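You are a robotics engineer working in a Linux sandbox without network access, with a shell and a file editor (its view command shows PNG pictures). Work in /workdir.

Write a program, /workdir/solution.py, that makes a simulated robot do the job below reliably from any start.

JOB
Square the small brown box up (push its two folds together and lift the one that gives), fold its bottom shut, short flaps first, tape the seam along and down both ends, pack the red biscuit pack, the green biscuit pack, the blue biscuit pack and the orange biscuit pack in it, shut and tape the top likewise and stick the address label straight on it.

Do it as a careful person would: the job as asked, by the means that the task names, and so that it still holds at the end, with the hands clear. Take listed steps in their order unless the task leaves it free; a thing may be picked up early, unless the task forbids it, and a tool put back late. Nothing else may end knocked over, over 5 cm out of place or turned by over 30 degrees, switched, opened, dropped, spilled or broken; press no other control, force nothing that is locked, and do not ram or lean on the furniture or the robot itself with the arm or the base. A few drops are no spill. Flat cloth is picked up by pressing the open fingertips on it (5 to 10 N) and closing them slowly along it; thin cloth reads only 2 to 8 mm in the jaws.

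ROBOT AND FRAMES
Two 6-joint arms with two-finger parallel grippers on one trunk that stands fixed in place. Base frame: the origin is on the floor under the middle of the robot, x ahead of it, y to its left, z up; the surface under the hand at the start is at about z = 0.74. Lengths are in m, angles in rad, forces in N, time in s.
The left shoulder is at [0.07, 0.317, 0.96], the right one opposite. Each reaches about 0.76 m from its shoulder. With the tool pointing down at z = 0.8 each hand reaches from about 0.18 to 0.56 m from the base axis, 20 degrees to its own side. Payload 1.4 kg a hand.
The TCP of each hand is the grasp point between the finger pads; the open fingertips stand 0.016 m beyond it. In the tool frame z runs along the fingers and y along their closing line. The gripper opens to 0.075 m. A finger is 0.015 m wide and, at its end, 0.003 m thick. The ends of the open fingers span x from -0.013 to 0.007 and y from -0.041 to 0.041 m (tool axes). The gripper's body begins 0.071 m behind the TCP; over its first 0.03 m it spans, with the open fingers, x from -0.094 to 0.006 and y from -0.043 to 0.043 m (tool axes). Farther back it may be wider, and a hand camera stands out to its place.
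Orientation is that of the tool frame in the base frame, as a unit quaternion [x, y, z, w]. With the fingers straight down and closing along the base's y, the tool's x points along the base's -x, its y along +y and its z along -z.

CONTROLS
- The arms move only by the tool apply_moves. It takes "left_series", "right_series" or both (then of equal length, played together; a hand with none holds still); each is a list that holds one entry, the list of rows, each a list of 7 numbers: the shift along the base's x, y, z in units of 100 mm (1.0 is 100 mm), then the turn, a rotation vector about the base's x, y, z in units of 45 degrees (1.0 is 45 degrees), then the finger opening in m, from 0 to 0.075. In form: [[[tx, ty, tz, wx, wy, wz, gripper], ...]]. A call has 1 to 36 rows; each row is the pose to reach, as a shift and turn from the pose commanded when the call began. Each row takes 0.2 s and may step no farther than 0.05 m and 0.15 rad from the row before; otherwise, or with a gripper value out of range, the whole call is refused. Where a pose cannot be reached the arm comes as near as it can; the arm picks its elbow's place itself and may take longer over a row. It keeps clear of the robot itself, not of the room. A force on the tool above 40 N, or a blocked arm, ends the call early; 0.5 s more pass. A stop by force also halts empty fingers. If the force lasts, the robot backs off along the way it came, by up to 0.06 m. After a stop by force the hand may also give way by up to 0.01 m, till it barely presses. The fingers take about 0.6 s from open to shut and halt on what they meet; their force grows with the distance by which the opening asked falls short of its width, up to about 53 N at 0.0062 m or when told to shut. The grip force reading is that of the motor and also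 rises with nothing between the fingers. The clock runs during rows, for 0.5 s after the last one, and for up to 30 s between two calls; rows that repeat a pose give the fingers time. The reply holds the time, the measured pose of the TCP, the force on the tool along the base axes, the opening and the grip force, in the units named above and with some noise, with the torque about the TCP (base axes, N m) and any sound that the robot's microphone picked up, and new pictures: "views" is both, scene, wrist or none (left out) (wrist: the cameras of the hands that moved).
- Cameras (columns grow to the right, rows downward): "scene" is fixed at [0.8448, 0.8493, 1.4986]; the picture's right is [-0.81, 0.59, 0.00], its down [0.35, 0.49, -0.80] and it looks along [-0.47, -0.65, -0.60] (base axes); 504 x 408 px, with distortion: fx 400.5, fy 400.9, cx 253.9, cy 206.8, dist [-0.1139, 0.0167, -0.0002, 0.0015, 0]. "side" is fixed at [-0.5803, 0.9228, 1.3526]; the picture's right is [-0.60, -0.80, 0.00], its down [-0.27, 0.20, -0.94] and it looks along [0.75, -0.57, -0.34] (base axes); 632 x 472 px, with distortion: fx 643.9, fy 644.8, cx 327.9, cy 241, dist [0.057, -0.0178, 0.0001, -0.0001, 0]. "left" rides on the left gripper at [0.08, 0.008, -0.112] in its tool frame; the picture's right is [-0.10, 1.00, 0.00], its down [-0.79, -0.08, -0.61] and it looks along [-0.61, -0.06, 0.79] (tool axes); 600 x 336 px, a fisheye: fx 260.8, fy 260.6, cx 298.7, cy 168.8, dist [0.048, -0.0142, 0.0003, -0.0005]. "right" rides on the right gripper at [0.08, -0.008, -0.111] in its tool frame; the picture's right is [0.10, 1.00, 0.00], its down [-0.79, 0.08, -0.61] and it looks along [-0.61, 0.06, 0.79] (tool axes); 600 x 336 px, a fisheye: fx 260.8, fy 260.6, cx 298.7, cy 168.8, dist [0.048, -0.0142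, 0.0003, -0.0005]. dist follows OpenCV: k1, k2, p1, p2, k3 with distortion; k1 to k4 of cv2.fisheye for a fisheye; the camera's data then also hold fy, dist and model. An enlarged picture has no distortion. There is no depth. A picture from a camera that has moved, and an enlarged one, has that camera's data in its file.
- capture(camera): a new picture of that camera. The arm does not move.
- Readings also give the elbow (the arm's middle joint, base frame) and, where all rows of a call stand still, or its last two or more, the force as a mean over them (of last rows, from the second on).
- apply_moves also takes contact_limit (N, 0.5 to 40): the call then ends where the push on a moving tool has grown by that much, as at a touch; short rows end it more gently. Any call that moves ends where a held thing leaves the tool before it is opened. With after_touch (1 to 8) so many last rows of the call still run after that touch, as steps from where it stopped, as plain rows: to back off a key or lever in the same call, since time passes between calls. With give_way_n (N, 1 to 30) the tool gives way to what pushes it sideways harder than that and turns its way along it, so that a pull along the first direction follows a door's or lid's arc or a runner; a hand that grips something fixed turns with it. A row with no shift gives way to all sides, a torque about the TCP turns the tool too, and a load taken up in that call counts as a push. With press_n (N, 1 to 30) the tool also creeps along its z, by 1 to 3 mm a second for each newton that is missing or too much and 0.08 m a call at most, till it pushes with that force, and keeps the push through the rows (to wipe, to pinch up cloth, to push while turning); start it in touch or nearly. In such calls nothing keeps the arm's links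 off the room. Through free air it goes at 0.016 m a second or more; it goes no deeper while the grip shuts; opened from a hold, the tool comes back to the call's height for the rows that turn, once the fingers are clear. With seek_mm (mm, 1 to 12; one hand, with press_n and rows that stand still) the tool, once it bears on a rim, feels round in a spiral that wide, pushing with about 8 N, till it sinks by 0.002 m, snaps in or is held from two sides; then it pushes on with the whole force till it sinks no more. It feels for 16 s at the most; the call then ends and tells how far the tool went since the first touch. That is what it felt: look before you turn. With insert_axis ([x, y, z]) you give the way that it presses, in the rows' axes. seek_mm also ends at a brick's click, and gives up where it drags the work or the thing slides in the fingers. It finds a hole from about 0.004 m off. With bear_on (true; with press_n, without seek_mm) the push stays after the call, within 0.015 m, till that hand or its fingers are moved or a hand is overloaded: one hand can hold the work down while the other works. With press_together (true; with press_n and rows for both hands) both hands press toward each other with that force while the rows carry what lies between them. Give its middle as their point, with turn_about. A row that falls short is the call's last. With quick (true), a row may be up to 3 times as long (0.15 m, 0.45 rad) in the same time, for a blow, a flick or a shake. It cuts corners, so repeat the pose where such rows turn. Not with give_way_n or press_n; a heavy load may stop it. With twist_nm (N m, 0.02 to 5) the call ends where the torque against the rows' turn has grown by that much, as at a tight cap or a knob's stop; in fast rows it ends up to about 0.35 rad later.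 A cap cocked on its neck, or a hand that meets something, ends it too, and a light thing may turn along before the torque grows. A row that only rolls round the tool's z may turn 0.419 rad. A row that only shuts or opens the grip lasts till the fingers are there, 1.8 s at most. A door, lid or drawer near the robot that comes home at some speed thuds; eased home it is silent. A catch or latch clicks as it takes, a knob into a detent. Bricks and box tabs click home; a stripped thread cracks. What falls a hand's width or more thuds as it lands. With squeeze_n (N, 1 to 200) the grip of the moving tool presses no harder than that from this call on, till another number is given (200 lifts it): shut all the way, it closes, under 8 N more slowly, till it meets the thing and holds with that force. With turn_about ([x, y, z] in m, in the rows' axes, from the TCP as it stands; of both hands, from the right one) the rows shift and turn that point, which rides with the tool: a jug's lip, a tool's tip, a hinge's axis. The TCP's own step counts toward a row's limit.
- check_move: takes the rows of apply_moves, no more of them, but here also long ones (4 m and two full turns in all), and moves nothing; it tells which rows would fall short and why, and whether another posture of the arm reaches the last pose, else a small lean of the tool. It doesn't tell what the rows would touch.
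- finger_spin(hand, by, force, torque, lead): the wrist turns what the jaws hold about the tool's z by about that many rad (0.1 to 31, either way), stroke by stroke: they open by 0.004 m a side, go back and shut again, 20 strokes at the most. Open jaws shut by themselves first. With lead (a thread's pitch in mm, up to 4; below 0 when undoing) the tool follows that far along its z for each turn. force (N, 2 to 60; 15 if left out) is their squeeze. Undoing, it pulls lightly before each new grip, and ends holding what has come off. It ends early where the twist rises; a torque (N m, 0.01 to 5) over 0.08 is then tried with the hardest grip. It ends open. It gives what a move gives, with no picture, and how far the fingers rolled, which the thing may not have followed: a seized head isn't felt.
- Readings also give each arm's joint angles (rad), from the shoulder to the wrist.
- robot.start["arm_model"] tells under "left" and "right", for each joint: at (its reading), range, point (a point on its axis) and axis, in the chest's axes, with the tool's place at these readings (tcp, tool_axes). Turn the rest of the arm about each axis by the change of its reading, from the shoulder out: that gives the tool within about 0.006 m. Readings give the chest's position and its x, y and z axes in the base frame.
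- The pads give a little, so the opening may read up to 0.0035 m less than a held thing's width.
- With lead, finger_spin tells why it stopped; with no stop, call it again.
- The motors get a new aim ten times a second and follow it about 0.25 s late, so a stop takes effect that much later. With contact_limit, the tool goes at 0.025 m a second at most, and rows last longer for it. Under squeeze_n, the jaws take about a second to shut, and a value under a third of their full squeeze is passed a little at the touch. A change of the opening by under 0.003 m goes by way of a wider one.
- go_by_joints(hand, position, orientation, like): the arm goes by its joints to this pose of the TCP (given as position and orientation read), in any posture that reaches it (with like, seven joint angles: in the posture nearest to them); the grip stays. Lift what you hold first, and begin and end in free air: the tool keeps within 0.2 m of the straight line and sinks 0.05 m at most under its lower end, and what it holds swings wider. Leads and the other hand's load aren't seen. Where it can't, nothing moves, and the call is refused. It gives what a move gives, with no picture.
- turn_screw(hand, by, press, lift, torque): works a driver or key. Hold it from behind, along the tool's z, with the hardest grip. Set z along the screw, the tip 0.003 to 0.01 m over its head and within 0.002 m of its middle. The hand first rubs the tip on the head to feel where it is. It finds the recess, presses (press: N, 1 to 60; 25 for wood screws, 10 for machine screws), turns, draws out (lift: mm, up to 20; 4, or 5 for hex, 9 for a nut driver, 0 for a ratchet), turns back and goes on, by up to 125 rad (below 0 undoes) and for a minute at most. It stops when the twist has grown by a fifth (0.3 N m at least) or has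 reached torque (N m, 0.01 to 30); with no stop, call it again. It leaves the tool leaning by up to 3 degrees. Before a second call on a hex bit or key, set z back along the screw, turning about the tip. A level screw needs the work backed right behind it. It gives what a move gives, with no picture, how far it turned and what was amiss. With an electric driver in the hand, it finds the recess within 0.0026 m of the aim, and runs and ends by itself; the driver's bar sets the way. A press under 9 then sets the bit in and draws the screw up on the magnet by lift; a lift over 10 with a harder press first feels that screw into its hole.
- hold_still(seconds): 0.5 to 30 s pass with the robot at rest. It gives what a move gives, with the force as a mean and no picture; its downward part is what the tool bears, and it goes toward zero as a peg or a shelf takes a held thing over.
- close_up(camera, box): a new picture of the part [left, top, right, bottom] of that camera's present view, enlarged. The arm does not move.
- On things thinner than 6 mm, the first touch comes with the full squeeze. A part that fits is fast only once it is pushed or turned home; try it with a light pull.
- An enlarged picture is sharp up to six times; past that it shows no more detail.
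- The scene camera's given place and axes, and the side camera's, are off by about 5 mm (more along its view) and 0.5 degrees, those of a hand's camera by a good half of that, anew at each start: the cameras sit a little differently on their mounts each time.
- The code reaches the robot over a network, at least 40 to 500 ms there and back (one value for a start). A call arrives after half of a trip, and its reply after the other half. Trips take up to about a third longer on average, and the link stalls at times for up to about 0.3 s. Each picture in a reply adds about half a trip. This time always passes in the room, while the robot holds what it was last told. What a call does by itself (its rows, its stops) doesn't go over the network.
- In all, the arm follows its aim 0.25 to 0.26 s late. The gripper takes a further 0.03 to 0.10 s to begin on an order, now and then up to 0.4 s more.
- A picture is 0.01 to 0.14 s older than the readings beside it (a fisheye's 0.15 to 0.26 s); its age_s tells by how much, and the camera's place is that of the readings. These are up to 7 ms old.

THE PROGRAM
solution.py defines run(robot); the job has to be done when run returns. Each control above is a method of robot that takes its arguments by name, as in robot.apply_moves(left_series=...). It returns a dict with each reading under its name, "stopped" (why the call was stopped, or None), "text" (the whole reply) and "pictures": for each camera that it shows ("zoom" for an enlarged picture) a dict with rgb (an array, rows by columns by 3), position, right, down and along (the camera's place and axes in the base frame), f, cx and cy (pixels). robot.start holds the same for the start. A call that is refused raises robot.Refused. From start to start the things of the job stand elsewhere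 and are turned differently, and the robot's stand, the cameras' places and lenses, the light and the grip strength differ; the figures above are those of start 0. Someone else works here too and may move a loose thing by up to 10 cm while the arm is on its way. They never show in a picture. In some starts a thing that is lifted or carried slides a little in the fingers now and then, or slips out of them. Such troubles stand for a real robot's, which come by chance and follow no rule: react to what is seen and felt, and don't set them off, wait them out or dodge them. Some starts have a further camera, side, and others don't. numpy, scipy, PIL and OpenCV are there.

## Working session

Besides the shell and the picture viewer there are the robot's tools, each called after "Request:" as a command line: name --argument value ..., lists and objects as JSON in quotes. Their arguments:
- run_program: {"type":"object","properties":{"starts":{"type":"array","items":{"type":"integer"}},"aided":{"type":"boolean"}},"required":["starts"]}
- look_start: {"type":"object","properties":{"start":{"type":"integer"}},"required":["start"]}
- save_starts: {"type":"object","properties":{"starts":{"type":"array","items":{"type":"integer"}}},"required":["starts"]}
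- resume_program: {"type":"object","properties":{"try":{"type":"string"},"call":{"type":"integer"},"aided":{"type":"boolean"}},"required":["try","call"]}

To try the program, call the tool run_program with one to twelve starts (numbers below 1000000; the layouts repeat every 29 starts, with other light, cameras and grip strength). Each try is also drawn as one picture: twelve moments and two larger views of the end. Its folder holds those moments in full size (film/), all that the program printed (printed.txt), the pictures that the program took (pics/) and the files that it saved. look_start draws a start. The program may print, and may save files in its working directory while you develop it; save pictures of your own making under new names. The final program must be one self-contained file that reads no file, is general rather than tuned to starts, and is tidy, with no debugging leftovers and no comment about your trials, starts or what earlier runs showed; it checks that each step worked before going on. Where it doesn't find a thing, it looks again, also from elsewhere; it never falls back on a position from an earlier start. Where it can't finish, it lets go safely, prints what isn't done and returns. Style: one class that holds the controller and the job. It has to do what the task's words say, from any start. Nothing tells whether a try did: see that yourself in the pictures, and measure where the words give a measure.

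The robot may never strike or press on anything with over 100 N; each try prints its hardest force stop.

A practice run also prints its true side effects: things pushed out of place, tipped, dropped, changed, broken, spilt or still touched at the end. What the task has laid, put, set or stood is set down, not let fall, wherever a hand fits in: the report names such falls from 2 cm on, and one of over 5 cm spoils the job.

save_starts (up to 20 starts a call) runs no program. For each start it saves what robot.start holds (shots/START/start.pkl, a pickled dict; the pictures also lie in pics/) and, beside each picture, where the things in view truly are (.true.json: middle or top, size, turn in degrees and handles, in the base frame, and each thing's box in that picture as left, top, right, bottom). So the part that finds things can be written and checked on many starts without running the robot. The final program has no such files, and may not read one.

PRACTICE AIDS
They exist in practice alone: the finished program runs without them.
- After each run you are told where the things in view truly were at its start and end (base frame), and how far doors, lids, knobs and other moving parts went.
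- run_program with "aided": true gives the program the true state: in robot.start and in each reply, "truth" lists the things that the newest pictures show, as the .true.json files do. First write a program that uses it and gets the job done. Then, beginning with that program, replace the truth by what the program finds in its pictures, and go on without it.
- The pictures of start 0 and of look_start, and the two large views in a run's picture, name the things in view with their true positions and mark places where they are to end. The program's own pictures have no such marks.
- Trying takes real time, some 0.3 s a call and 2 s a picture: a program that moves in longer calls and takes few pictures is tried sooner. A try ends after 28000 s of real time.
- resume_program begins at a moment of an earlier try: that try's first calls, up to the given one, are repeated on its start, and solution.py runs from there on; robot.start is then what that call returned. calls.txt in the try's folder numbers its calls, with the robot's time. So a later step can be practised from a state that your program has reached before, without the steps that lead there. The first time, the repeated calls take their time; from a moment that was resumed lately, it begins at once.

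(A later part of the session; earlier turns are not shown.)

```bash
cd /workdir && ls && cat solution.py && cat lib.py
```

```text
__pycache__
cal0.pkl
cal0.py
hand.py
jfit.py
job.py
kin.py
lay.py
lib.py
mock.py
mont.py
pics
reach.py
runs
shots
solution.py
start0
tr.py
v.sh
vis.py
import sys,os
sys.path.insert(0,'/workdir')
from job import *
def run(robot):
    s=Tape(robot,3);s.resume('027_start3',39)
    s.tip([.39,.02,15])
    s.shut()
import numpy as np, json, time, builtins
from kin import *
from vis import *
np.set_printoptions(precision=4,suppress=True,linewidth=200)
_log=open('log.txt','a',buffering=1)
def print(*a,**k): builtins.print(*a,**k,file=_log)
HANDS=('left','right')
FRIC=np.array([.35,1.12,1.15,1.35,1.0,1.05])*D
KP=np.array([80,80,80,10,10,10.])
OFFS={1:{'left':[-0.2,0.7,-1.6,2.4,1,0.6],'right':[-1.8,2.3,-1.7,3.9,-1.2,-4.4]},3:{'left':[0.4,.8,-1.2,2.2,2.8,-1.3],'right':[-2.4,0,-.1,2.3,-3.6,-4.8]}}
def tool(z,x):
    z=np.asarray(z,float);z=z/np.linalg.norm(z);x=np.asarray(x,float);x=x-z*(x@z);x/=np.linalg.norm(x)
    return np.column_stack([x,np.cross(z,x),z])
def aim(yaw=0,tilt=0,roll=0):
    return rz(yaw*D)@ry(-tilt*D)@DOWN@rz(roll*D)
class Bot:
    def __init__(s,robot,start=None):
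        s.r=robot;s.last=robot.start;s.T={}
        s.off={h:np.array(OFFS[start][h])*D if start in OFFS else np.zeros(6) for h in HANDS}
        s.cmd={h:s.read(h) for h in HANDS};s.des={h:s.pose(h) for h in HANDS};s.qd={h:s.q(h) for h in HANDS}
        s.grip={h:min(0.075,s.last[h+'_width']) for h in HANDS};s.sg={h:np.zeros(6) for h in HANDS};s.bias={h:np.zeros(6) for h in HANDS}
        s.force={h:np.zeros(3) for h in HANDS};s.load={h:None for h in HANDS};s.fric=FRIC.copy()
    def save(s):
        import pickle;pickle.dump({k:v for k,v in s.__dict__.items() if k not in('r','last','pic')},open(f'state_{s.n}.pkl','wb'));print('SAVED at call',s.n)
    def restore(s,f):
        import pickle;s.__dict__.update(pickle.load(open(f,'rb')))
        if type(s.r).__name__=='Mock':s.r.mock_set(s)
    n=0
    def call(s,name,**k):
        r=getattr(s.r,name)(**k);s.n+=1
        if 'left_position' in r:s.last=r
        if r.get('truth'):s.T={t['name']:t for t in r['truth']}
        s.pic=r
        if name in('capture','close_up','hold_still'):s.keep()
        return r
    def keep(s):
        import pickle
        with open('states.pkl','ab') as f:pickle.dump({k:v for k,v in s.__dict__.items() if k not in('r','last','pic','cams')},f)
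    def resume(s,run,n):
        import pickle
        with open(f'/workdir/runs/{run}/states.pkl','rb') as f:
            while True:
                d=pickle.load(f)
                if d.get('n')==n:break
        s.__dict__.update(d)
        if type(s.r).__name__=='Mock':s.r.mock_set(s)
    def read(s,h): return np.array(s.last[h+'_position']),Rot.from_quat(s.last[h+'_orientation']).as_matrix()
    def q(s,h): return np.delete(s.last[h+'_joint angles'],2)
    def pose(s,h): return fk(h,s.q(h)+s.off[h])
    def show(s,tag='',hands=HANDS):
        L=s.last
        for h in hands:
            p,R=s.pose(h);c,C=s.des[h]
            print(f"[{s.n}] {tag} {h[0].upper()} p={p.round(3)} dp={np.round((p-c)*1000).astype(int)} dr={np.round(logR(R@C.T)/D,1)} F={L[h+'_contact_force']} w={L[h+'_width']}",L['stopped'] or '')
    def sync(s,h,p,R):
        q=ik(h,p,R)[0]-s.off[h];P,Q=fk(h,q)
        s.call('go_by_joints',hand=h,position=P.tolist(),orientation=Rot.from_matrix(Q).as_quat().tolist())
        s.cmd[h]=(P,Q);s.des[h]=(np.array(p,float),R);s.qd[h]=q;s.sg[h]=np.zeros(6);s.keep()
    def move(s,left=None,right=None,step=0.025,rstep=0.08,hold=0,**kw):
        """each: list of (p,R,grip,force) waypoints, None entries keep; both lists in step"""
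        W={h:(w if isinstance(w,list) else [w]) for h,w in (('left',left),('right',right)) if w is not None}
        n=max(len(w) for w in W.values())
        path={h:[] for h in W};cur={h:(*s.des[h],s.grip[h],s.force[h]) for h in W}
        for i in range(n):
            nxt={};k=1
            for h,w in W.items():
                t=tuple(w[min(i,len(w)-1)])+(None,)*3
                nxt[h]=tuple(cur[h][j] if t[j] is None else np.asarray(t[j],float) for j in range(4))
                k=max(k,int(np.ceil(np.linalg.norm(nxt[h][0]-cur[h][0])/step-1e-6)),int(np.ceil(np.linalg.norm(logR(nxt[h][1]@cur[h][1].T))/rstep-1e-6)),int(np.ceil(np.linalg.norm(nxt[h][3]-cur[h][3])/3)))
            for h in W:
                a,b=cur[h],nxt[h];w=logR(b[1]@a[1].T)
                for j in range(1,k+1):
                    f=j/k;path[h].append((a[0]+f*(b[0]-a[0]),rv(f*w)@a[1],a[2]+f*(b[2]-a[2]),a[3]+f*(b[3]-a[3])))
                cur[h]=b
        rows={}
        for h in W:
            path[h]+=[path[h][-1]]*hold;rows[h]=[];worst=(9,None)
            for p,R,g,F in path[h]:
                q,m=ik(h,p,R);J=jac(h,q);q=q-s.off[h]
                s.sg[h]=np.clip(s.sg[h]+(q-s.qd[h])/(0.15*D),-1,1);s.qd[h]=q
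                Wr=np.r_[F,0,0,0]
                if s.load[h] is not None: G=np.array([0,0,s.load[h][0]]);Wr=Wr+np.r_[G,np.cross(R@s.load[h][1],G)]
                qc=q+s.fric*s.sg[h]+s.bias[h]+J.T@Wr/KP
                m=min(m,(qc-LO).min(),(HI-qc).min())
                if m<worst[0]:worst=(m,qc)
                qc=np.clip(qc,LO+.01,HI-.01);qc[2]=max(qc[2],0.33)
                rows[h].append((*fk(h,qc),float(np.clip(g,0,.075))))
            if worst[0]<0.01:print('  !! margin',h,round(worst[0],3),(worst[1]/D).round())
            s.des[h]=cur[h][:2];s.grip[h]=float(cur[h][2]);s.force[h]=cur[h][3]
        out={h:[] for h in W};prev={h:(*s.cmd[h],0) for h in W}
        for i in range(len(rows[h])):
            k=max(int(np.ceil(max(np.linalg.norm(rows[h][i][0]-prev[h][0])/.048,np.linalg.norm(logR(rows[h][i][1]@prev[h][1].T))/.145,1e-3))) for h in W)
            for h in W:
                a,b=prev[h],rows[h][i];w=logR(b[1]@a[1].T)
                out[h]+=[(a[0]+j/k*(b[0]-a[0]),rv(j/k*w)@a[1],b[2]) for j in range(1,k+1)];prev[h]=b
        rows=out;N=len(rows[h]);views=kw.pop('views',None);i=0
        while i<N:
            j=min(N,i+36)
            for h in W:
                for k in range(i,j):
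                    if np.linalg.norm(logR(rows[h][k][1]@s.cmd[h][1].T))>2.9: j=k;break
            a=dict(kw)
            if views and j==N:a['views']=views
            for h in W:
                c,C=s.cmd[h]
                a[h+'_series']=[[[*map(float,(p-c)*10),*map(float,logR(R@C.T)/(np.pi/4)),g] for p,R,g in rows[h][i:j]]]
            L=s.call('apply_moves',**a)
            extra=[l for l in L['text'].split('\n') if not l.startswith(('time','left_','right_','chest','left joints','right joints','stops so far'))]
            if extra: print('  TEXT',extra)
            for h in W:
                s.cmd[h]=rows[h][j-1][:2]
                with open('joints.jsonl','a') as f: f.write(json.dumps(dict(h=h,t=L['time'],qc=ik(h,*s.cmd[h])[0].tolist(),qd=s.qd[h].tolist(),sg=s.sg[h].tolist(),q=s.q(h).tolist(),F=L[h+'_contact_force'],T=L[h+'_ft_torque'],odd=bool(extra) or j<N))+'\n')
            if L['stopped'] or any('short' in l for l in extra):
                for h in W:s.cmd[h]=s.read(h);s.des[h]=s.pose(h);s.qd[h]=s.q(h);s.force[h]=np.zeros(3);s.sg[h]=np.zeros(6)
                s.keep();return False
            i=j
        s.keep();return True
    def rebase(s,h,F):
        """the place reached becomes the aim; the push is carried on as force F"""
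        s.des[h]=(s.pose(h)[0],s.des[h][1]);s.qd[h]=ik(h,*s.des[h])[0]-s.off[h];s.force[h]=np.array(F,float);return s.des[h][0]
    def go(s,h,p=None,R=None,g=None,F=None,**kw): return s.move(**{h:(p,R,g,F)},**kw)
    def angles(s,tag=''):
        t=s.T
        print('   ',tag,' '.join(f"{n[16:].replace(' flap','').replace(' bottom','B').replace(' top','T').replace(' wall','W')}={v['now']:g}" for n,v in sorted(t.items()) if 'now' in v),[(v['centre'],v['yaw'],v['tilt']) for n,v in t.items() if n=='small brown box'])
    def cap(s,c): return s.call('capture',camera=c)['pictures'][c]
    def zoom(s,c,box): return s.call('close_up',camera=c,box=[int(b) for b in box])['pictures']['zoom']
    def look(s,c,P,rad):
        if not hasattr(s,'cams'):s.cams={}
        if c not in s.cams:s.cams[c]=s.cap(c)
        cam=s.cams[c]
        u=project(cam,np.array([P]))[0];k=cam['f']*rad/np.linalg.norm(np.array(P)-cam['position'])
        H,W=cam['rgb'].shape[:2]
        return s.zoom(c,[max(0,u[0]-k*1.25),max(0,u[1]-k),min(W,u[0]+k*1.25),min(H,u[1]+k)])
```

```bash
cd /workdir && cat job.py && cat mock.py && cat v.sh && cat kin.py && cat vis.py
```

```text
from lib import *
N='small brown box'
UP=np.array([0,0,1.]);Z3=np.zeros(3)
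def kabsch(A,B):
    a,b=A.mean(0),B.mean(0);U,S,V=np.linalg.svd((B-b).T@(A-a));R=U@np.diag([1,1,np.linalg.det(U@V)])@V
    return R,b-R@a
def unit(v):return v/(np.linalg.norm(v)+1e-9)
def tipped(R,tip,y=0,z=0.015): return np.asarray(tip)-y*R[:,1]-z*R[:,2]
class Job(Bot):
    def box(s,tag=None):
        """truth: centre, axes, wall angle"""
        s.cap('scene');T=s.T
        th=[(180-v['now'] if 'back' in n else v['now']) for n,v in T.items() if n.endswith(' wall')]
        th=(th[0] if th else getattr(s,'th',90));s.th=th;t=th*D
        e=np.array([np.cos(t),np.sin(t),0]);n=np.array([np.sin(t),-np.cos(t),0]);X=np.array([1.,0,0]);Y=np.array([0,1.,0])
        W={'front':-.075*e-.00175*Y,'back':.075*e+.00175*Y,'right':.11*X+.00175*n,'left':-.11*X-.00175*n}
        A=[];B=[]
        for w,c in W.items():
            k=N if w=='front' else f'{N} {w} wall'
            if k in T:A.append(c);B.append(T[k]['centre'])
            for f,sg in(('bottom',1),('top',-1)):
                k=f'{N} {w} {f} flap'
                if k in T:A.append(c+sg*UP*(.048 if w in('front','back') else .0445));B.append(T[k]['pivot'])
        R,c=kabsch(np.array(A),np.array(B))
        if type(s.r).__name__=='Mock' and hasattr(s,'fake'):c,R=s.fake
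        s.B=(c,R)
        if tag:
            fl=' '.join(f"{n[16].upper()}{n.split()[4][0]}={v['now']:.0f}" for n,v in sorted(T.items()) if n.endswith('flap'))
            print(f"[{s.n}] {tag}: c={c.round(3)} X={R[:,0].round(2)} Z={R[:,2].round(2)} th={th} {fl}")
        return c,R,th
    def slide(s,goal=(.355,.035),yaw=-90):
        for i in range(6):
            c,B,th=s.box('blank');c=c*[1,1,0]+.752*UP
            a=(yaw*D-np.arctan2(B[1,0],B[0,0])+np.pi)%(2*np.pi)-np.pi;d=np.r_[goal-c[:2],0]
            if abs(a)<4*D and np.linalg.norm(d)<.015 or(i and type(s.r).__name__=='Mock'):break
            a=np.clip(a,-50*D,50*D)
            def W(f,z,F=0):
                o={}
                for h in HANDS:
                    Q=rz(a*(f-.5));R=Q@rx(-SIDE[h]*15*D)@DOWN
                    o[h]=(tipped(R,c+f*d+Q@[0,SIDE[h]*.09,z]),R,0,F*(3*unit(d+np.cross(a*UP,Q@[0,SIDE[h]*.09,0]))-UP))
                return o
            s.move(**W(0,.04));s.move(**W(0,-.008),step=.012)
            s.move(**{h:[W(f,-.008,1)[h] for f in np.linspace(0,1,6)] for h in HANDS},step=.012,rstep=.05);s.show('slid')
            s.move(**W(1,.04))
    def square(s,over=145):
        c,B,th=s.box('flat');X=B[:,0]*[1,1,0];X/=np.linalg.norm(X);Q=rz(np.arctan2(X[1],X[0])+np.pi/2)
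        c=c*[1,1,0]+.74*UP;L=c-.185*X;Rf=c+.185*X
        RL=Q@rx(-25*D)@DOWN;RR=Q@rx(15*D)@DOWN;w=.015;wide=.05
        pl=tipped(RL,L-.014*X);pr=tipped(RR,Rf+.02*X+.003*UP,-wide/2)
        s.move(left=(pl+.05*UP,RL,0),right=(pr+.05*UP,RR,wide))
        s.move(left=(pl-.008*UP,),right=(pr-.008*UP,),step=0.01);s.show('down')
        s.go('right',s.des['right'][0]-.05*X,step=0.008);s.show('felt');s.box('felt')
        p,R=s.pose('right');tip=p+.016*R[:,2]-wide/2*R[:,1]
        pr=tipped(RR,tip+.007*X+.008*UP,-w/2)
        s.move(right=[(p+.008*X,),(p+.008*X+.03*UP,),(pr+.015*UP,RR,w),(pr+.015*UP,)],step=.01)
        s.go('right',pr-.016*UP,step=.008);s.show('down2')
        s.go('right',s.des['right'][0]-.025*X,step=0.008);s.show('in')
        s.rebase('left',3*X-5*UP);s.rebase('right',-5*X-3*UP)
        s.move(left=(None,None,None,10*X-6*UP),right=(None,None,None,-10*X-3*UP),hold=1);s.show('sq')
        pl=s.pose('left')[0];pr=s.pose('right')[0];o=pr-.15*X-.005*UP
        arc=lambda a:o+.15*(np.cos(a*D)*X+np.sin(a*D)*UP)
        s.move(left=(None,None,None,10*X-6*UP),right=(s.des['right'][0]+.025*UP,None,None,-10*X),step=0.006);s.box('10')
        for F in (14,18,22,26):
            if s.th>5 or (pr-s.pose('right')[0])@X-(s.pose('left')[0]-pl)@-X>.012:break
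            s.move(left=(None,None,None,F*X-6*UP),right=(None,None,None,-F*X),hold=1);s.box(str(F))
        if s.th<=5 and type(s.r).__name__!="Mock":return False
        s.show('open')
        P=[(20,10,0),(30,6,0),(45,3.5,.5),(60,2.5,1.5),(75,2,3),(88,2,4)]
        s.move(left=[(None,None,None,min(F,4)*X-4*UP) for a,F,d in P],right=[(arc(a),Q@rx((15+max(a-20,0)*.37)*D)@DOWN,None,-F*X-d*UP) for a,F,d in P],step=0.01);s.box('up');s.show();s.look('scene',c+.08*UP,.2)
        s.move(left=[(pl-.02*X+.02*UP,None,None,Z3),(pl-.12*X+.10*UP,),(pl-.17*X+.17*UP,)],step=0.015);s.box('left off')
        W=lambda a,F:(arc(a),Q@rx((40+(a-88)/6)*D)@DOWN,None,F)
        s.move(right=[W(a,-(over-a)/30*X-(2.5+(over-a)/30)*UP) for a in np.linspace(88,over,8)],step=0.012);s.box('over');s.show();s.look('scene',c+.08*UP,.2)
        s.move(right=[W(a,-2*UP) for a in np.linspace(over,88,8)],step=0.012);s.box('back')
        s.move(right=[(arc(88)+.02*UP+.01*X,None,None,Z3),(arc(88)+.04*UP+.08*X,)],step=0.012);s.box('rest');s.look('scene',c+.08*UP,.2)
        return True
    def tip(s,goal,F=3,t=55,p0=-55,p1=0):
        """quarter turn about the long axis, the side facing the robot goes up"""
        c,B,th=s.box('tip');X=B[:,0]*np.sign(-B[1,0])*[1,1,0];X=unit(X);a0=np.arctan2(X[1],X[0])+np.pi/2;fw=rz(a0)[:,0]
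        lying=abs(B[2,2])<.5;off=.035 if lying else .055;g=c-off*fw
        H=(.123 if lying else .0785)+off
        def W(g,a,pitch,gap,F,lift=0):
            Q=rz(a);o={}
            for h in HANDS:
                R=rz(SIDE[h]*max(SIDE[h]*a,-.05))@ry(pitch*D)@rx(-SIDE[h]*t*D)@DOWN;n=SIDE[h]*Q[:,1]
                o[h]=(tipped(R,g+(.1135+gap)*n,-SIDE[h]*.003,.016),R,0,-F*n+lift*UP)
            return o
        def seq(*L):return {h:[w[h] for w in L] for h in HANDS}
        s.move(**W(g+.1*UP,a0,-20,.05,0));s.move(**W(g,a0,p0,.02,0));s.move(**seq(W(g,a0,p0,-.003,0),W(g,a0,p0,-.003,F)),step=0.006);s.box('held');s.show()
        top=np.r_[goal[:2],.74+np.hypot(H,c[2]-.74)+.015];end=np.r_[goal[:2],.74+H]
        for f in (.25,.5,.75,1):
            s.move(**W(g+(top-g)*[f,f,np.sin(f*np.pi/2)],a0+f*(goal[2]*D-a0),p0+f*(p1-p0),-.003,F,.5),step=0.01);s.box(f'lift {f}');s.show()
        pass
        s.move(**W(end,goal[2]*D,p1,-.003,F),step=.008);s.box('down')
        s.move(**seq(W(end,goal[2]*D,p1,-.003,0),W(end,goal[2]*D,p1,.04,0)),step=.008);s.fake=(end-off*UP,rz(goal[2]*D-a0)@rv(np.pi/2*rz(a0)[:,1])@B);s.box('free')

    def frame(s,tag=None):
        """upright box: middle of the rim, axes (x away, y along the seam)"""
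        c,B,th=s.box(tag);X=B[:,0]*np.sign(-B[1,0])*[1,1,0];s.Q=rz(np.arctan2(X[1],X[0])+np.pi/2);s.o=c+.048*UP;return s.o,s.Q
    def short_way(s,a,r=.045,F=0):
        o,Q=s.o,s.Q;W={}
        for h in HANDS:
            n=SIDE[h]*Q[:,1];e=-n*np.sin(a*D)+UP*np.cos(a*D);m=n*np.cos(a*D)+UP*np.sin(a*D)
            R=Q@ry(-(8 if h=='right' else 0)*D)@rx(-SIDE[h]*np.interp(a,[0,90,140],[50,25,5])*D)@DOWN
            W[h]=(tipped(R,o-.0035*UP+.11*n-.025*Q[:,0]+r*e+.006*m,0,.015),R,0,-F*m)
        return W
    def shorts(s,a0,a1,F=1.5):
        L=[s.short_way(a,F=F) for a in np.linspace(a0,a1,2+int(abs(a1-a0)/12))]
        s.move(**{h:[w[h] for w in L] for h in HANDS},step=.008)
    def long_way(s,h,a,r=.048,F=0,up=0):
        o,Q=s.o,s.Q
        n=SIDE[h]*Q[:,0];e=-n*np.sin(a*D)+UP*np.cos(a*D);m=n*np.cos(a*D)+UP*np.sin(a*D)
        R=Q@rx(-50*D)@DOWN if h=='left' else Q@aim(25,55)
        return tipped(R,o+.075*n+SIDE[h]*.035*Q[:,1]+r*e+(.0035+.007*np.cos(a*D))*m+up*UP,0,.016),R,0,-F*m
    def long(s,h,a0,a1,F=2):
        s.move(**{h:[s.long_way(h,a,F=F) for a in np.linspace(a0,a1,2+int(abs(a1-a0)/12))]},step=.008)
    def st(s,t,see=True):
        s.cap('side');s.box(t);s.show()
        if see:s.look('side',s.o,.2)
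    def shut(s):
        s.frame('shut');s.move(**s.short_way(-25));s.shorts(-25,135);s.st('short',0);s.shorts(135,60,0)
        o,Q=s.frame('sprung');X,Y=Q[:,0],Q[:,1]
        R=Q@aim(-90,-33.5);p=tipped(R,o-.025*X+.055*Y,0,.016)
        s.move(left=[(s.des['left'][0]+.06*UP+.04*Y,Q@rx(-50*D)@DOWN),s.long_way('left',-25,up=.05)],right=[(s.des['right'][0]+.07*UP,Q@ry(-12*D)@rx(35*D)@DOWN),(p+.1*UP,R)])
        s.move(left=s.long_way('left',-25),right=(p-.008*UP,R,0,-2*UP),step=.01);s.st('held')
        s.long('left',-25,30);s.st('30');s.long('left',30,60);s.st('60')
        s.go('right',p+.1*UP-.01*X,F=Z3,step=.012);s.long('left',60,92,4);s.st('92')
        o,Q=s.frame()
        s.move(right=[s.long_way('right',-25,up=.07),s.long_way('right',-25)]);s.long('right',-25,92,3);s.st('near')
        s.move(**{h:[s.long_way(h,a) for a in(70,50,30)]+[s.long_way(h,30,up=.05)] for h in HANDS},step=.01);s.st('free')

ROLLER=np.array([.24,0,0])
def gunR(phi,head=0):
    """gun axes (u,v,w) upright, roller ahead and phi below level"""
    return rz(head*D)@ry(phi*D)@rx(90*D)
class Tape(Job):
    def gun_at(s):
        t=s.T['red tape gun'];return np.array(t['handles'][0]),rz((t['yaw']-getattr(s,'gyaw',0))*D)
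    def held(s,p,R,at=ROLLER):
        """tool pose for the gun's point `at` at p with axes R"""
        g,G=s.G;return np.asarray(p)+R@(g-at),R@G
    def gun_now(s):
        p,R=s.pose('right');g,G=s.G;Rg=R@G.T;return p+Rg@(ROLLER-g),Rg
    def take_gun(s,beta=25,u=.035,w=-.004):
        s.go('right',[.36,-.3,.90],aim(0,20),views='wrist');t=s.T['red tape gun'];print(t)
        H=np.array(t['handles'][0]);c=np.array(t['centre'])-H
        yaw=np.arctan2(c[1],c[0])-np.arctan2(.0245,.0915);Rg=rz(yaw);print('yaw',yaw/D);s.home=(H,Rg)
        s.G=(np.array([u,0,w]),aim(0,beta));p,R=s.held(H,Rg,Z3)
        s.move(right=[(p-.06*R[:,2],R,.05),(p,)],step=.015,hold=1);s.show('at',['right'])
        s.go('right',g=0,hold=4);s.show('grip',['right']);s.cap('right');print(s.T['red tape gun'])
        s.load['right']=(4,s.G[1].T@(np.array([.115,.035,0])-s.G[0]))
        s.go('right',p+.1*UP,step=.015,views='wrist');s.show('lift',['right']);print(s.T['red tape gun'])
"""dry run of solution.py: perfect tracking, frozen truth.  usage: mock.py start"""
import sys,os,pickle,json,runpy,numpy as np,shutil
sys.path.insert(0,'/workdir')
from kin import *
class Mock:
    class Refused(Exception):pass
    def __init__(s,n):
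        s.start=pickle.load(open(f'/workdir/shots/{n}/start.pkl','rb'));s.truth={}
        for c in ('scene','side','left','right'):
            f=f'/workdir/shots/{n}/pics/000_{c}.true.json'
            if os.path.exists(f): s.truth.update({t['name']:t for t in json.load(open(f))['things']})
        s.start['truth']=list(s.truth.values());s.t=0
        s.cmd={h:(np.array(s.start[h+'_position']),Rot.from_quat(s.start[h+'_orientation']).as_matrix()) for h in SIDE};s.w={h:.075 for h in SIDE}
    def mock_set(s,b):
        s.cmd=dict(b.cmd);s.truth.update(b.T)
    def rep(s,pics=()):
        r=dict(time=s.t,stopped=None,text='time',truth=list(s.truth.values()),pictures={})
        for h in SIDE:
            p,R=s.cmd[h];r.update({h+'_position':p.tolist(),h+'_orientation':Rot.from_matrix(R).as_quat().tolist(),h+'_contact_force':[0,0,0],h+'_ft_torque':[0,0,0],h+'_width':s.w[h],h+'_finger_force':0,h+'_joint angles':np.insert(ik(h,p,R)[0],2,0).tolist()})
        for c in pics:r['pictures'][c]=s.start['pictures'].get(c,s.start['pictures']['scene'])
        return r
    def apply_moves(s,left_series=None,right_series=None,views=None,**k):
        for h,ser in (('left',left_series),('right',right_series)):
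            if ser:
                c,C=s.cmd[h];a=np.array(ser[0]);assert 1<=len(a)<=36
                s.cmd[h]=(c+a[-1,:3]/10,rv(a[-1,3:6]*np.pi/4)@C);s.w[h]=a[-1,6];n=len(a)
        s.t+=.2*n+.5
        return s.rep({'both':('scene','left','right'),'scene':('scene',),'wrist':('left','right')}.get(views,()))
    def go_by_joints(s,hand,position,orientation,**k): s.cmd[hand]=(np.array(position),Rot.from_quat(orientation).as_matrix());return s.rep()
    def capture(s,camera): return s.rep([camera])
    def close_up(s,camera,box): return s.rep(['zoom'])
    def hold_still(s,seconds): s.t+=seconds;return s.rep()
shutil.rmtree('/tmp/mock',ignore_errors=True);os.makedirs('/tmp/mock');os.chdir('/tmp/mock')
m=Mock(int(sys.argv[1]));runpy.run_path('/workdir/'+(sys.argv[2] if len(sys.argv)>2 else 'solution.py'))['run'](m)
L=open('log.txt').read().split('\n')
for i,l in enumerate(L):
    if '!!' in l:print(l,'| before:',next((x[:40] for x in L[i+1:] if '!!' not in x),''))
print('mock ok, time',round(m.t))
#!/bin/bash
r=$(ls -d /workdir/runs/* | tail -1); echo $r
cat $r/log.txt 2>/dev/null | cut -c1-260; tail -5 $r/printed.txt
rm -f /workdir/pics/a.png
f=$(ls $r/pics/*${1}*.png 2>/dev/null| grep -v /000_); [ -n "$f" ] && python3 /workdir/mont.py /workdir/pics/a.png ${2:-4} ${3:-420} $f
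import numpy as np
from scipy.spatial.transform import Rotation as Rot
def rv(v): return Rot.from_rotvec(np.asarray(v,float)).as_matrix()
def rx(a): return rv([a,0,0])
def ry(a): return rv([0,a,0])
def rz(a): return rv([0,0,a])
def logR(R): return Rot.from_matrix(R).as_rotvec()
D=np.pi/180
DOWN=np.diag([-1.,1,-1])
def fk_model(m,q,chest=(0,0,0.96)):
    p=np.array(m['tcp']);R=np.array(m['tool_axes']).T
    for j in range(6,-1,-1):
        ax=np.array(m['axis'][j]);
        if np.linalg.norm(ax)<.5: continue
        T=rv(ax/np.linalg.norm(ax)*(q[j]-m['at'][j]));o=np.array(m['point'][j])
        p=o+T@(p-o);R=T@R
    return p+chest,R
if __name__=='__main__':
    import pickle
    np.set_printoptions(precision=4,suppress=True)
    for s in (0,1,3,8):
      st=pickle.load(open(f'shots/{s}/start.pkl','rb'))
      for h in ('left','right'):
        m=st['arm_model'][h]
        print(s,h)
        for q in ([0,0,0,np.pi/2,0,np.pi/2,0],[0,0,0,np.pi/2,np.pi/2,np.pi/2,0],[0,0,0,np.pi/2,0,np.pi/2+.5,0],[0,0,0,np.pi/2,0,np.pi/2,0.5]):
            p,R=fk_model(m,q);print(p,R[:,0],R[:,2])

LO=np.array([-2.58309,-1.53589,0.03491,-1.53589,0.03491,-2.05949]);HI=np.array([3.01942,2.05949,3.05433,1.53589,3.10669,2.05949])
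SIDE={'left':1,'right':-1}
def ik(hand,p,R):
    """joints (6) and margin (rad, negative: out of range/reach)"""
    s=SIDE[hand]
    w=np.asarray(p)-0.044*R[:,0]-0.1664*R[:,2]-[0.06,0.3*s,0.96]
    h=np.arctan2(w[1],w[0]); L=rz(-h)@R
    z=L[:,2]; yaw=np.arcsin(np.clip(z[1],-1,1)); pitch=np.arctan2(-z[2],z[0])
    B=(ry(pitch)@rz(yaw)).T@L
    roll=np.arctan2(B[1,0],-B[2,0])
    r=np.hypot(w[0],w[1])-0.02-0.0739*np.cos(pitch); u=w[2]+0.0739*np.sin(pitch)
    a,b=0.264,0.25224; d=np.hypot(r,u)
    c=(d*d-a*a-b*b)/(2*a*b)
    e=np.arccos(np.clip(c,-1,1))
    q2=np.arctan2(r,u)-np.arctan2(b*np.sin(e),a+b*np.cos(e)); q4=e+0.24017
    q=np.array([-s*h,q2,q4,pitch+np.pi/2-q2-q4,np.pi/2+s*yaw,-s*roll])
    m=min((q-LO).min(),(HI-q).min(),(a+b-d)*10)
    return q,m
def fk(hand,q,full=False):
    s=SIDE[hand]; H=rz(-s*q[0]); o=np.array([0.06,0.3*s,0.96])
    j2=o+H@[0.02,0,0]; el=j2+H@ry(q[1])@[0,0,0.264]; j5=el+H@ry(q[1]+q[2])@[-0.06,0,0.245]
    P=H@ry(q[1]+q[2]+q[3]-np.pi/2); j6=j5+P@[0.0739,0,0]
    R=P@rz(s*(q[4]-np.pi/2))@rx(-s*q[5])@np.array([[0,0,1.],[0,1,0],[-1,0,0]])
    p=j6+0.1664*R[:,2]+0.044*R[:,0]
    return (p,R,j2,el,j5,j6) if full else (p,R)
def jac(hand,q):
    p,R=fk(hand,q);J=np.zeros((6,6))
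    for i in range(6):
        d=np.array(q,float);d[i]+=1e-6;p2,R2=fk(hand,d);J[:3,i]=(p2-p)/1e-6;J[3:,i]=logR(R2@R.T)/1e-6
    return J
import numpy as np, cv2, json
from PIL import Image
from kin import *
def project(c,P):
    X=(np.asarray(P,float)-c['position'])@np.array([c['right'],c['down'],c['along']]).T
    m=c.get('model');fy=c.get('fy',c['f'])
    if m=='fisheye':
        r=np.hypot(X[...,0],X[...,1])+1e-12;t=np.arctan2(r,X[...,2]);k=c['dist']
        d=t*(1+k[0]*t**2+k[1]*t**4+k[2]*t**6+k[3]*t**8)/r;x,y=X[...,0]*d,X[...,1]*d
    else:
        x,y=X[...,0]/X[...,2],X[...,1]/X[...,2]
        if m=='radial':
            k=c['dist'];r2=x*x+y*y;d=1+k[0]*r2+k[1]*r2**2+k[4]*r2**3
            x,y=x*d+2*k[2]*x*y+k[3]*(r2+2*x*x),y*d+k[2]*(r2+2*y*y)+2*k[3]*x*y
    return np.stack([c['f']*x+c['cx'],fy*y+c['cy']],-1)
def ray(c,uv):
    uv=np.asarray(uv,float);x=np.stack([(uv[...,0]-c['cx'])/c['f'],(uv[...,1]-c['cy'])/c.get('fy',c['f'])],-1);m=c.get('model')
    if m=='fisheye':
        d=np.linalg.norm(x,axis=-1)+1e-12;t=d.copy();k=c['dist']
        for i in range(8):t=d/(1+k[0]*t**2+k[1]*t**4+k[2]*t**6+k[3]*t**8)
        X=np.concatenate([x*(np.sin(t)/d)[...,None],np.cos(t)[...,None]],-1)
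    else:
        if m=='radial': x=cv2.undistortPoints(x.reshape(-1,1,2),np.eye(3),np.array(c['dist'],float)).reshape(x.shape)
        X=np.concatenate([x,np.ones_like(x[...,:1])],-1);X/=np.linalg.norm(X,axis=-1,keepdims=True)
    return X@np.array([c['right'],c['down'],c['along']])
def onz(c,uv,z):
    r=ray(c,uv);return c['position']+r*((z-c['position'][2])/r[...,2])[...,None]
def load(f):
    c=json.load(open(f[:-4]+'.json'))
    for k in('position','right','down','along'):c[k]=np.array(c[k])
    c['rgb']=np.array(Image.open(f).convert('RGB'));return c
def ortho(c,x0,x1,y0,y1,z,res=0.001,grid=0):
    xs=np.arange(x1,x0,-res);ys=np.arange(y1,y0,-res)
    P=np.stack([*np.meshgrid(xs,ys,indexing='ij'),np.full((len(xs),len(ys)),z)],-1)
    u=project(c,P).astype(np.float32);o=cv2.remap(c['rgb'],u[...,0],u[...,1],cv2.INTER_CUBIC)
    if grid:
        for g in np.arange(np.ceil(x0/grid)*grid,x1,grid):
            i=int(round((x1-g)/res));cv2.line(o,(0,i),(12,i),(255,255,0),1);cv2.putText(o,f'{g:.2f}',(14,i+4),0,0.35,(255,255,0))
        for g in np.arange(np.ceil(y0/grid)*grid,y1,grid):
            i=int(round((y1-g)/res));cv2.line(o,(i,0),(i,12),(255,255,0),1);cv2.putText(o,f'{g:.2f}',(i-14,24),0,0.35,(255,255,0))
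    return o
```

```bash
cd /workdir && sed -i 's/\[.39,.02,15\]/[.39,.02,22]/' solution.py && python3 mock.py 3
```

```text
mock ok, time 58
```

Request:
resume_program --try "027_start3" --call 39 --aided true

```text
start 3: the program ran to its end; ended at 122 s after 53 calls; force stops 0; side effects: order carton left bottom is still touched; picture: runs/031_start3/film.png
truly, at the start (base frame, m): small brown box middle [0.419, 0.136, 0.742], turned -91.0 degrees; red biscuit pack middle [0.389, 0.399, 0.767], turned 106.0 degrees; small brown box inside top [0.376, 0.136, 0.818], turned -91.0 degrees; green biscuit pack middle [0.478, 0.433, 0.767], turned 109.0 degrees; blue biscuit pack middle [0.338, 0.533, 0.767], turned 112.0 degrees; orange biscuit pack middle [0.427, 0.567, 0.767], turned 115.0 degrees; address label middle [0.5, -0.435, 0.823], turned -90.0 degrees; small brown box back bottom flap middle [0.331, -0.014, 0.751], turned to 0.0 degrees (shut 90.0, open 0.0); small brown box front bottom flap middle [0.332, 0.136, 0.742], turned to 0.1 degrees (shut 90.0, open 0.0); small brown box left bottom flap middle [0.336, 0.171, 0.748], turned to 0.0 degrees (shut 90.0, open 0.0); small brown box back wall middle [0.417, -0.014, 0.751], turned to 178.0 degrees (shut 90.0, open 0.0); small brown box left wall middle [0.419, 0.171, 0.748], turned to 2.0 degrees (shut 90.0, open 0.0); small brown box back top flap middle [0.504, -0.015, 0.751], turned to 0.0 degrees (shut 90.0, open 0.0); small brown box front top flap middle [0.505, 0.135, 0.742], turned to 0.1 degrees (shut 90.0, open 0.0); small brown box left top flap middle [0.501, 0.17, 0.748], turned to 0.0 degrees (shut 90.0, open 0.0); pack board middle [0.408, 0.483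, 0.744], turned 21.0 degrees
truly, at the end (base frame, m): small brown box middle [0.248, 0.143, 0.742], turned -32.0 degrees; red biscuit pack middle [0.389, 0.399, 0.767], turned 106.0 degrees; small brown box inside top [0.226, 0.107, 0.818], turned -32.0 degrees; green biscuit pack middle [0.478, 0.433, 0.767], turned 109.0 degrees; blue biscuit pack middle [0.338, 0.533, 0.767], turned 112.0 degrees; orange biscuit pack middle [0.427, 0.567, 0.767], turned 115.0 degrees; address label middle [0.5, -0.435, 0.823], turned -90.0 degrees; small brown box back bottom flap middle [0.31, 0.002, 0.824], turned to 0.1 degrees (shut 90.0, open 0.0); small brown box back wall middle [0.356, 0.075, 0.824], turned to 148.4 degrees (shut 90.0, open 0.0); small brown box back top flap middle [0.402, 0.148, 0.824], turned to 0.1 degrees (shut 90.0, open 0.0); small brown box right bottom flap middle [0.352, -0.02, 0.782], turned to 0.9 degrees (shut 90.0, open 0.0); small brown box left top flap middle [0.252, 0.237, 0.784], turned to 0.3 degrees (shut 90.0, open 0.0); small brown box left wall middle [0.208, 0.168, 0.785], turned to 31.6 degrees (shut 90.0, open 0.0); small brown box right wall middle [0.396, 0.049, 0.781], turned to 31.6 degrees (shut 90.0, open 0.0); small brown box front top flap middle [0.294, 0.216, 0.742], turned to 0.9 degrees (shut 90.0, open 0.0); small brown box left bottom flap middle [0.165, 0.098, 0.784], turned to 1.3 degrees (shut 90.0, open 0.0)
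truly, parts that move: small brown box back bottom flap turns from 90 (shut) to 0 (open) degrees: 0 at the start, 0 to 0.1 on the way, 0.1 at the end; small brown box front bottom flap turns from 90 (shut) to 0 (open) degrees: 0.1 at the start, 0 to 0.1 on the way, 0 at the end; small brown box left bottom flap turns from 90 (shut) to 0 (open) degrees: 0 at the start, 0 to 1.8 on the way, 1.3 at the end; small brown box back wall turns from 90 (shut) to 0 (open) degrees: 178 at the start, 95.3 to 178 on the way, 148.4 at the end; small brown box left wall turns from 90 (shut) to 0 (open) degrees: 2 at the start, 2 to 84.7 on the way, 31.6 at the end; small brown box back top flap turns from 90 (shut) to 0 (open) degrees: 0 at the start, 0 to 0.1 on the way, 0.1 at the end; small brown box front top flap turns from 90 (shut) to 0 (open) degrees: 0.1 at the start, 0.1 to 3.1 on the way, 0.9 at the end; small brown box left top flap turns from 90 (shut) to 0 (open) degrees: 0 at the start, 0 to 1.3 on the way, 0.3 at the end
```

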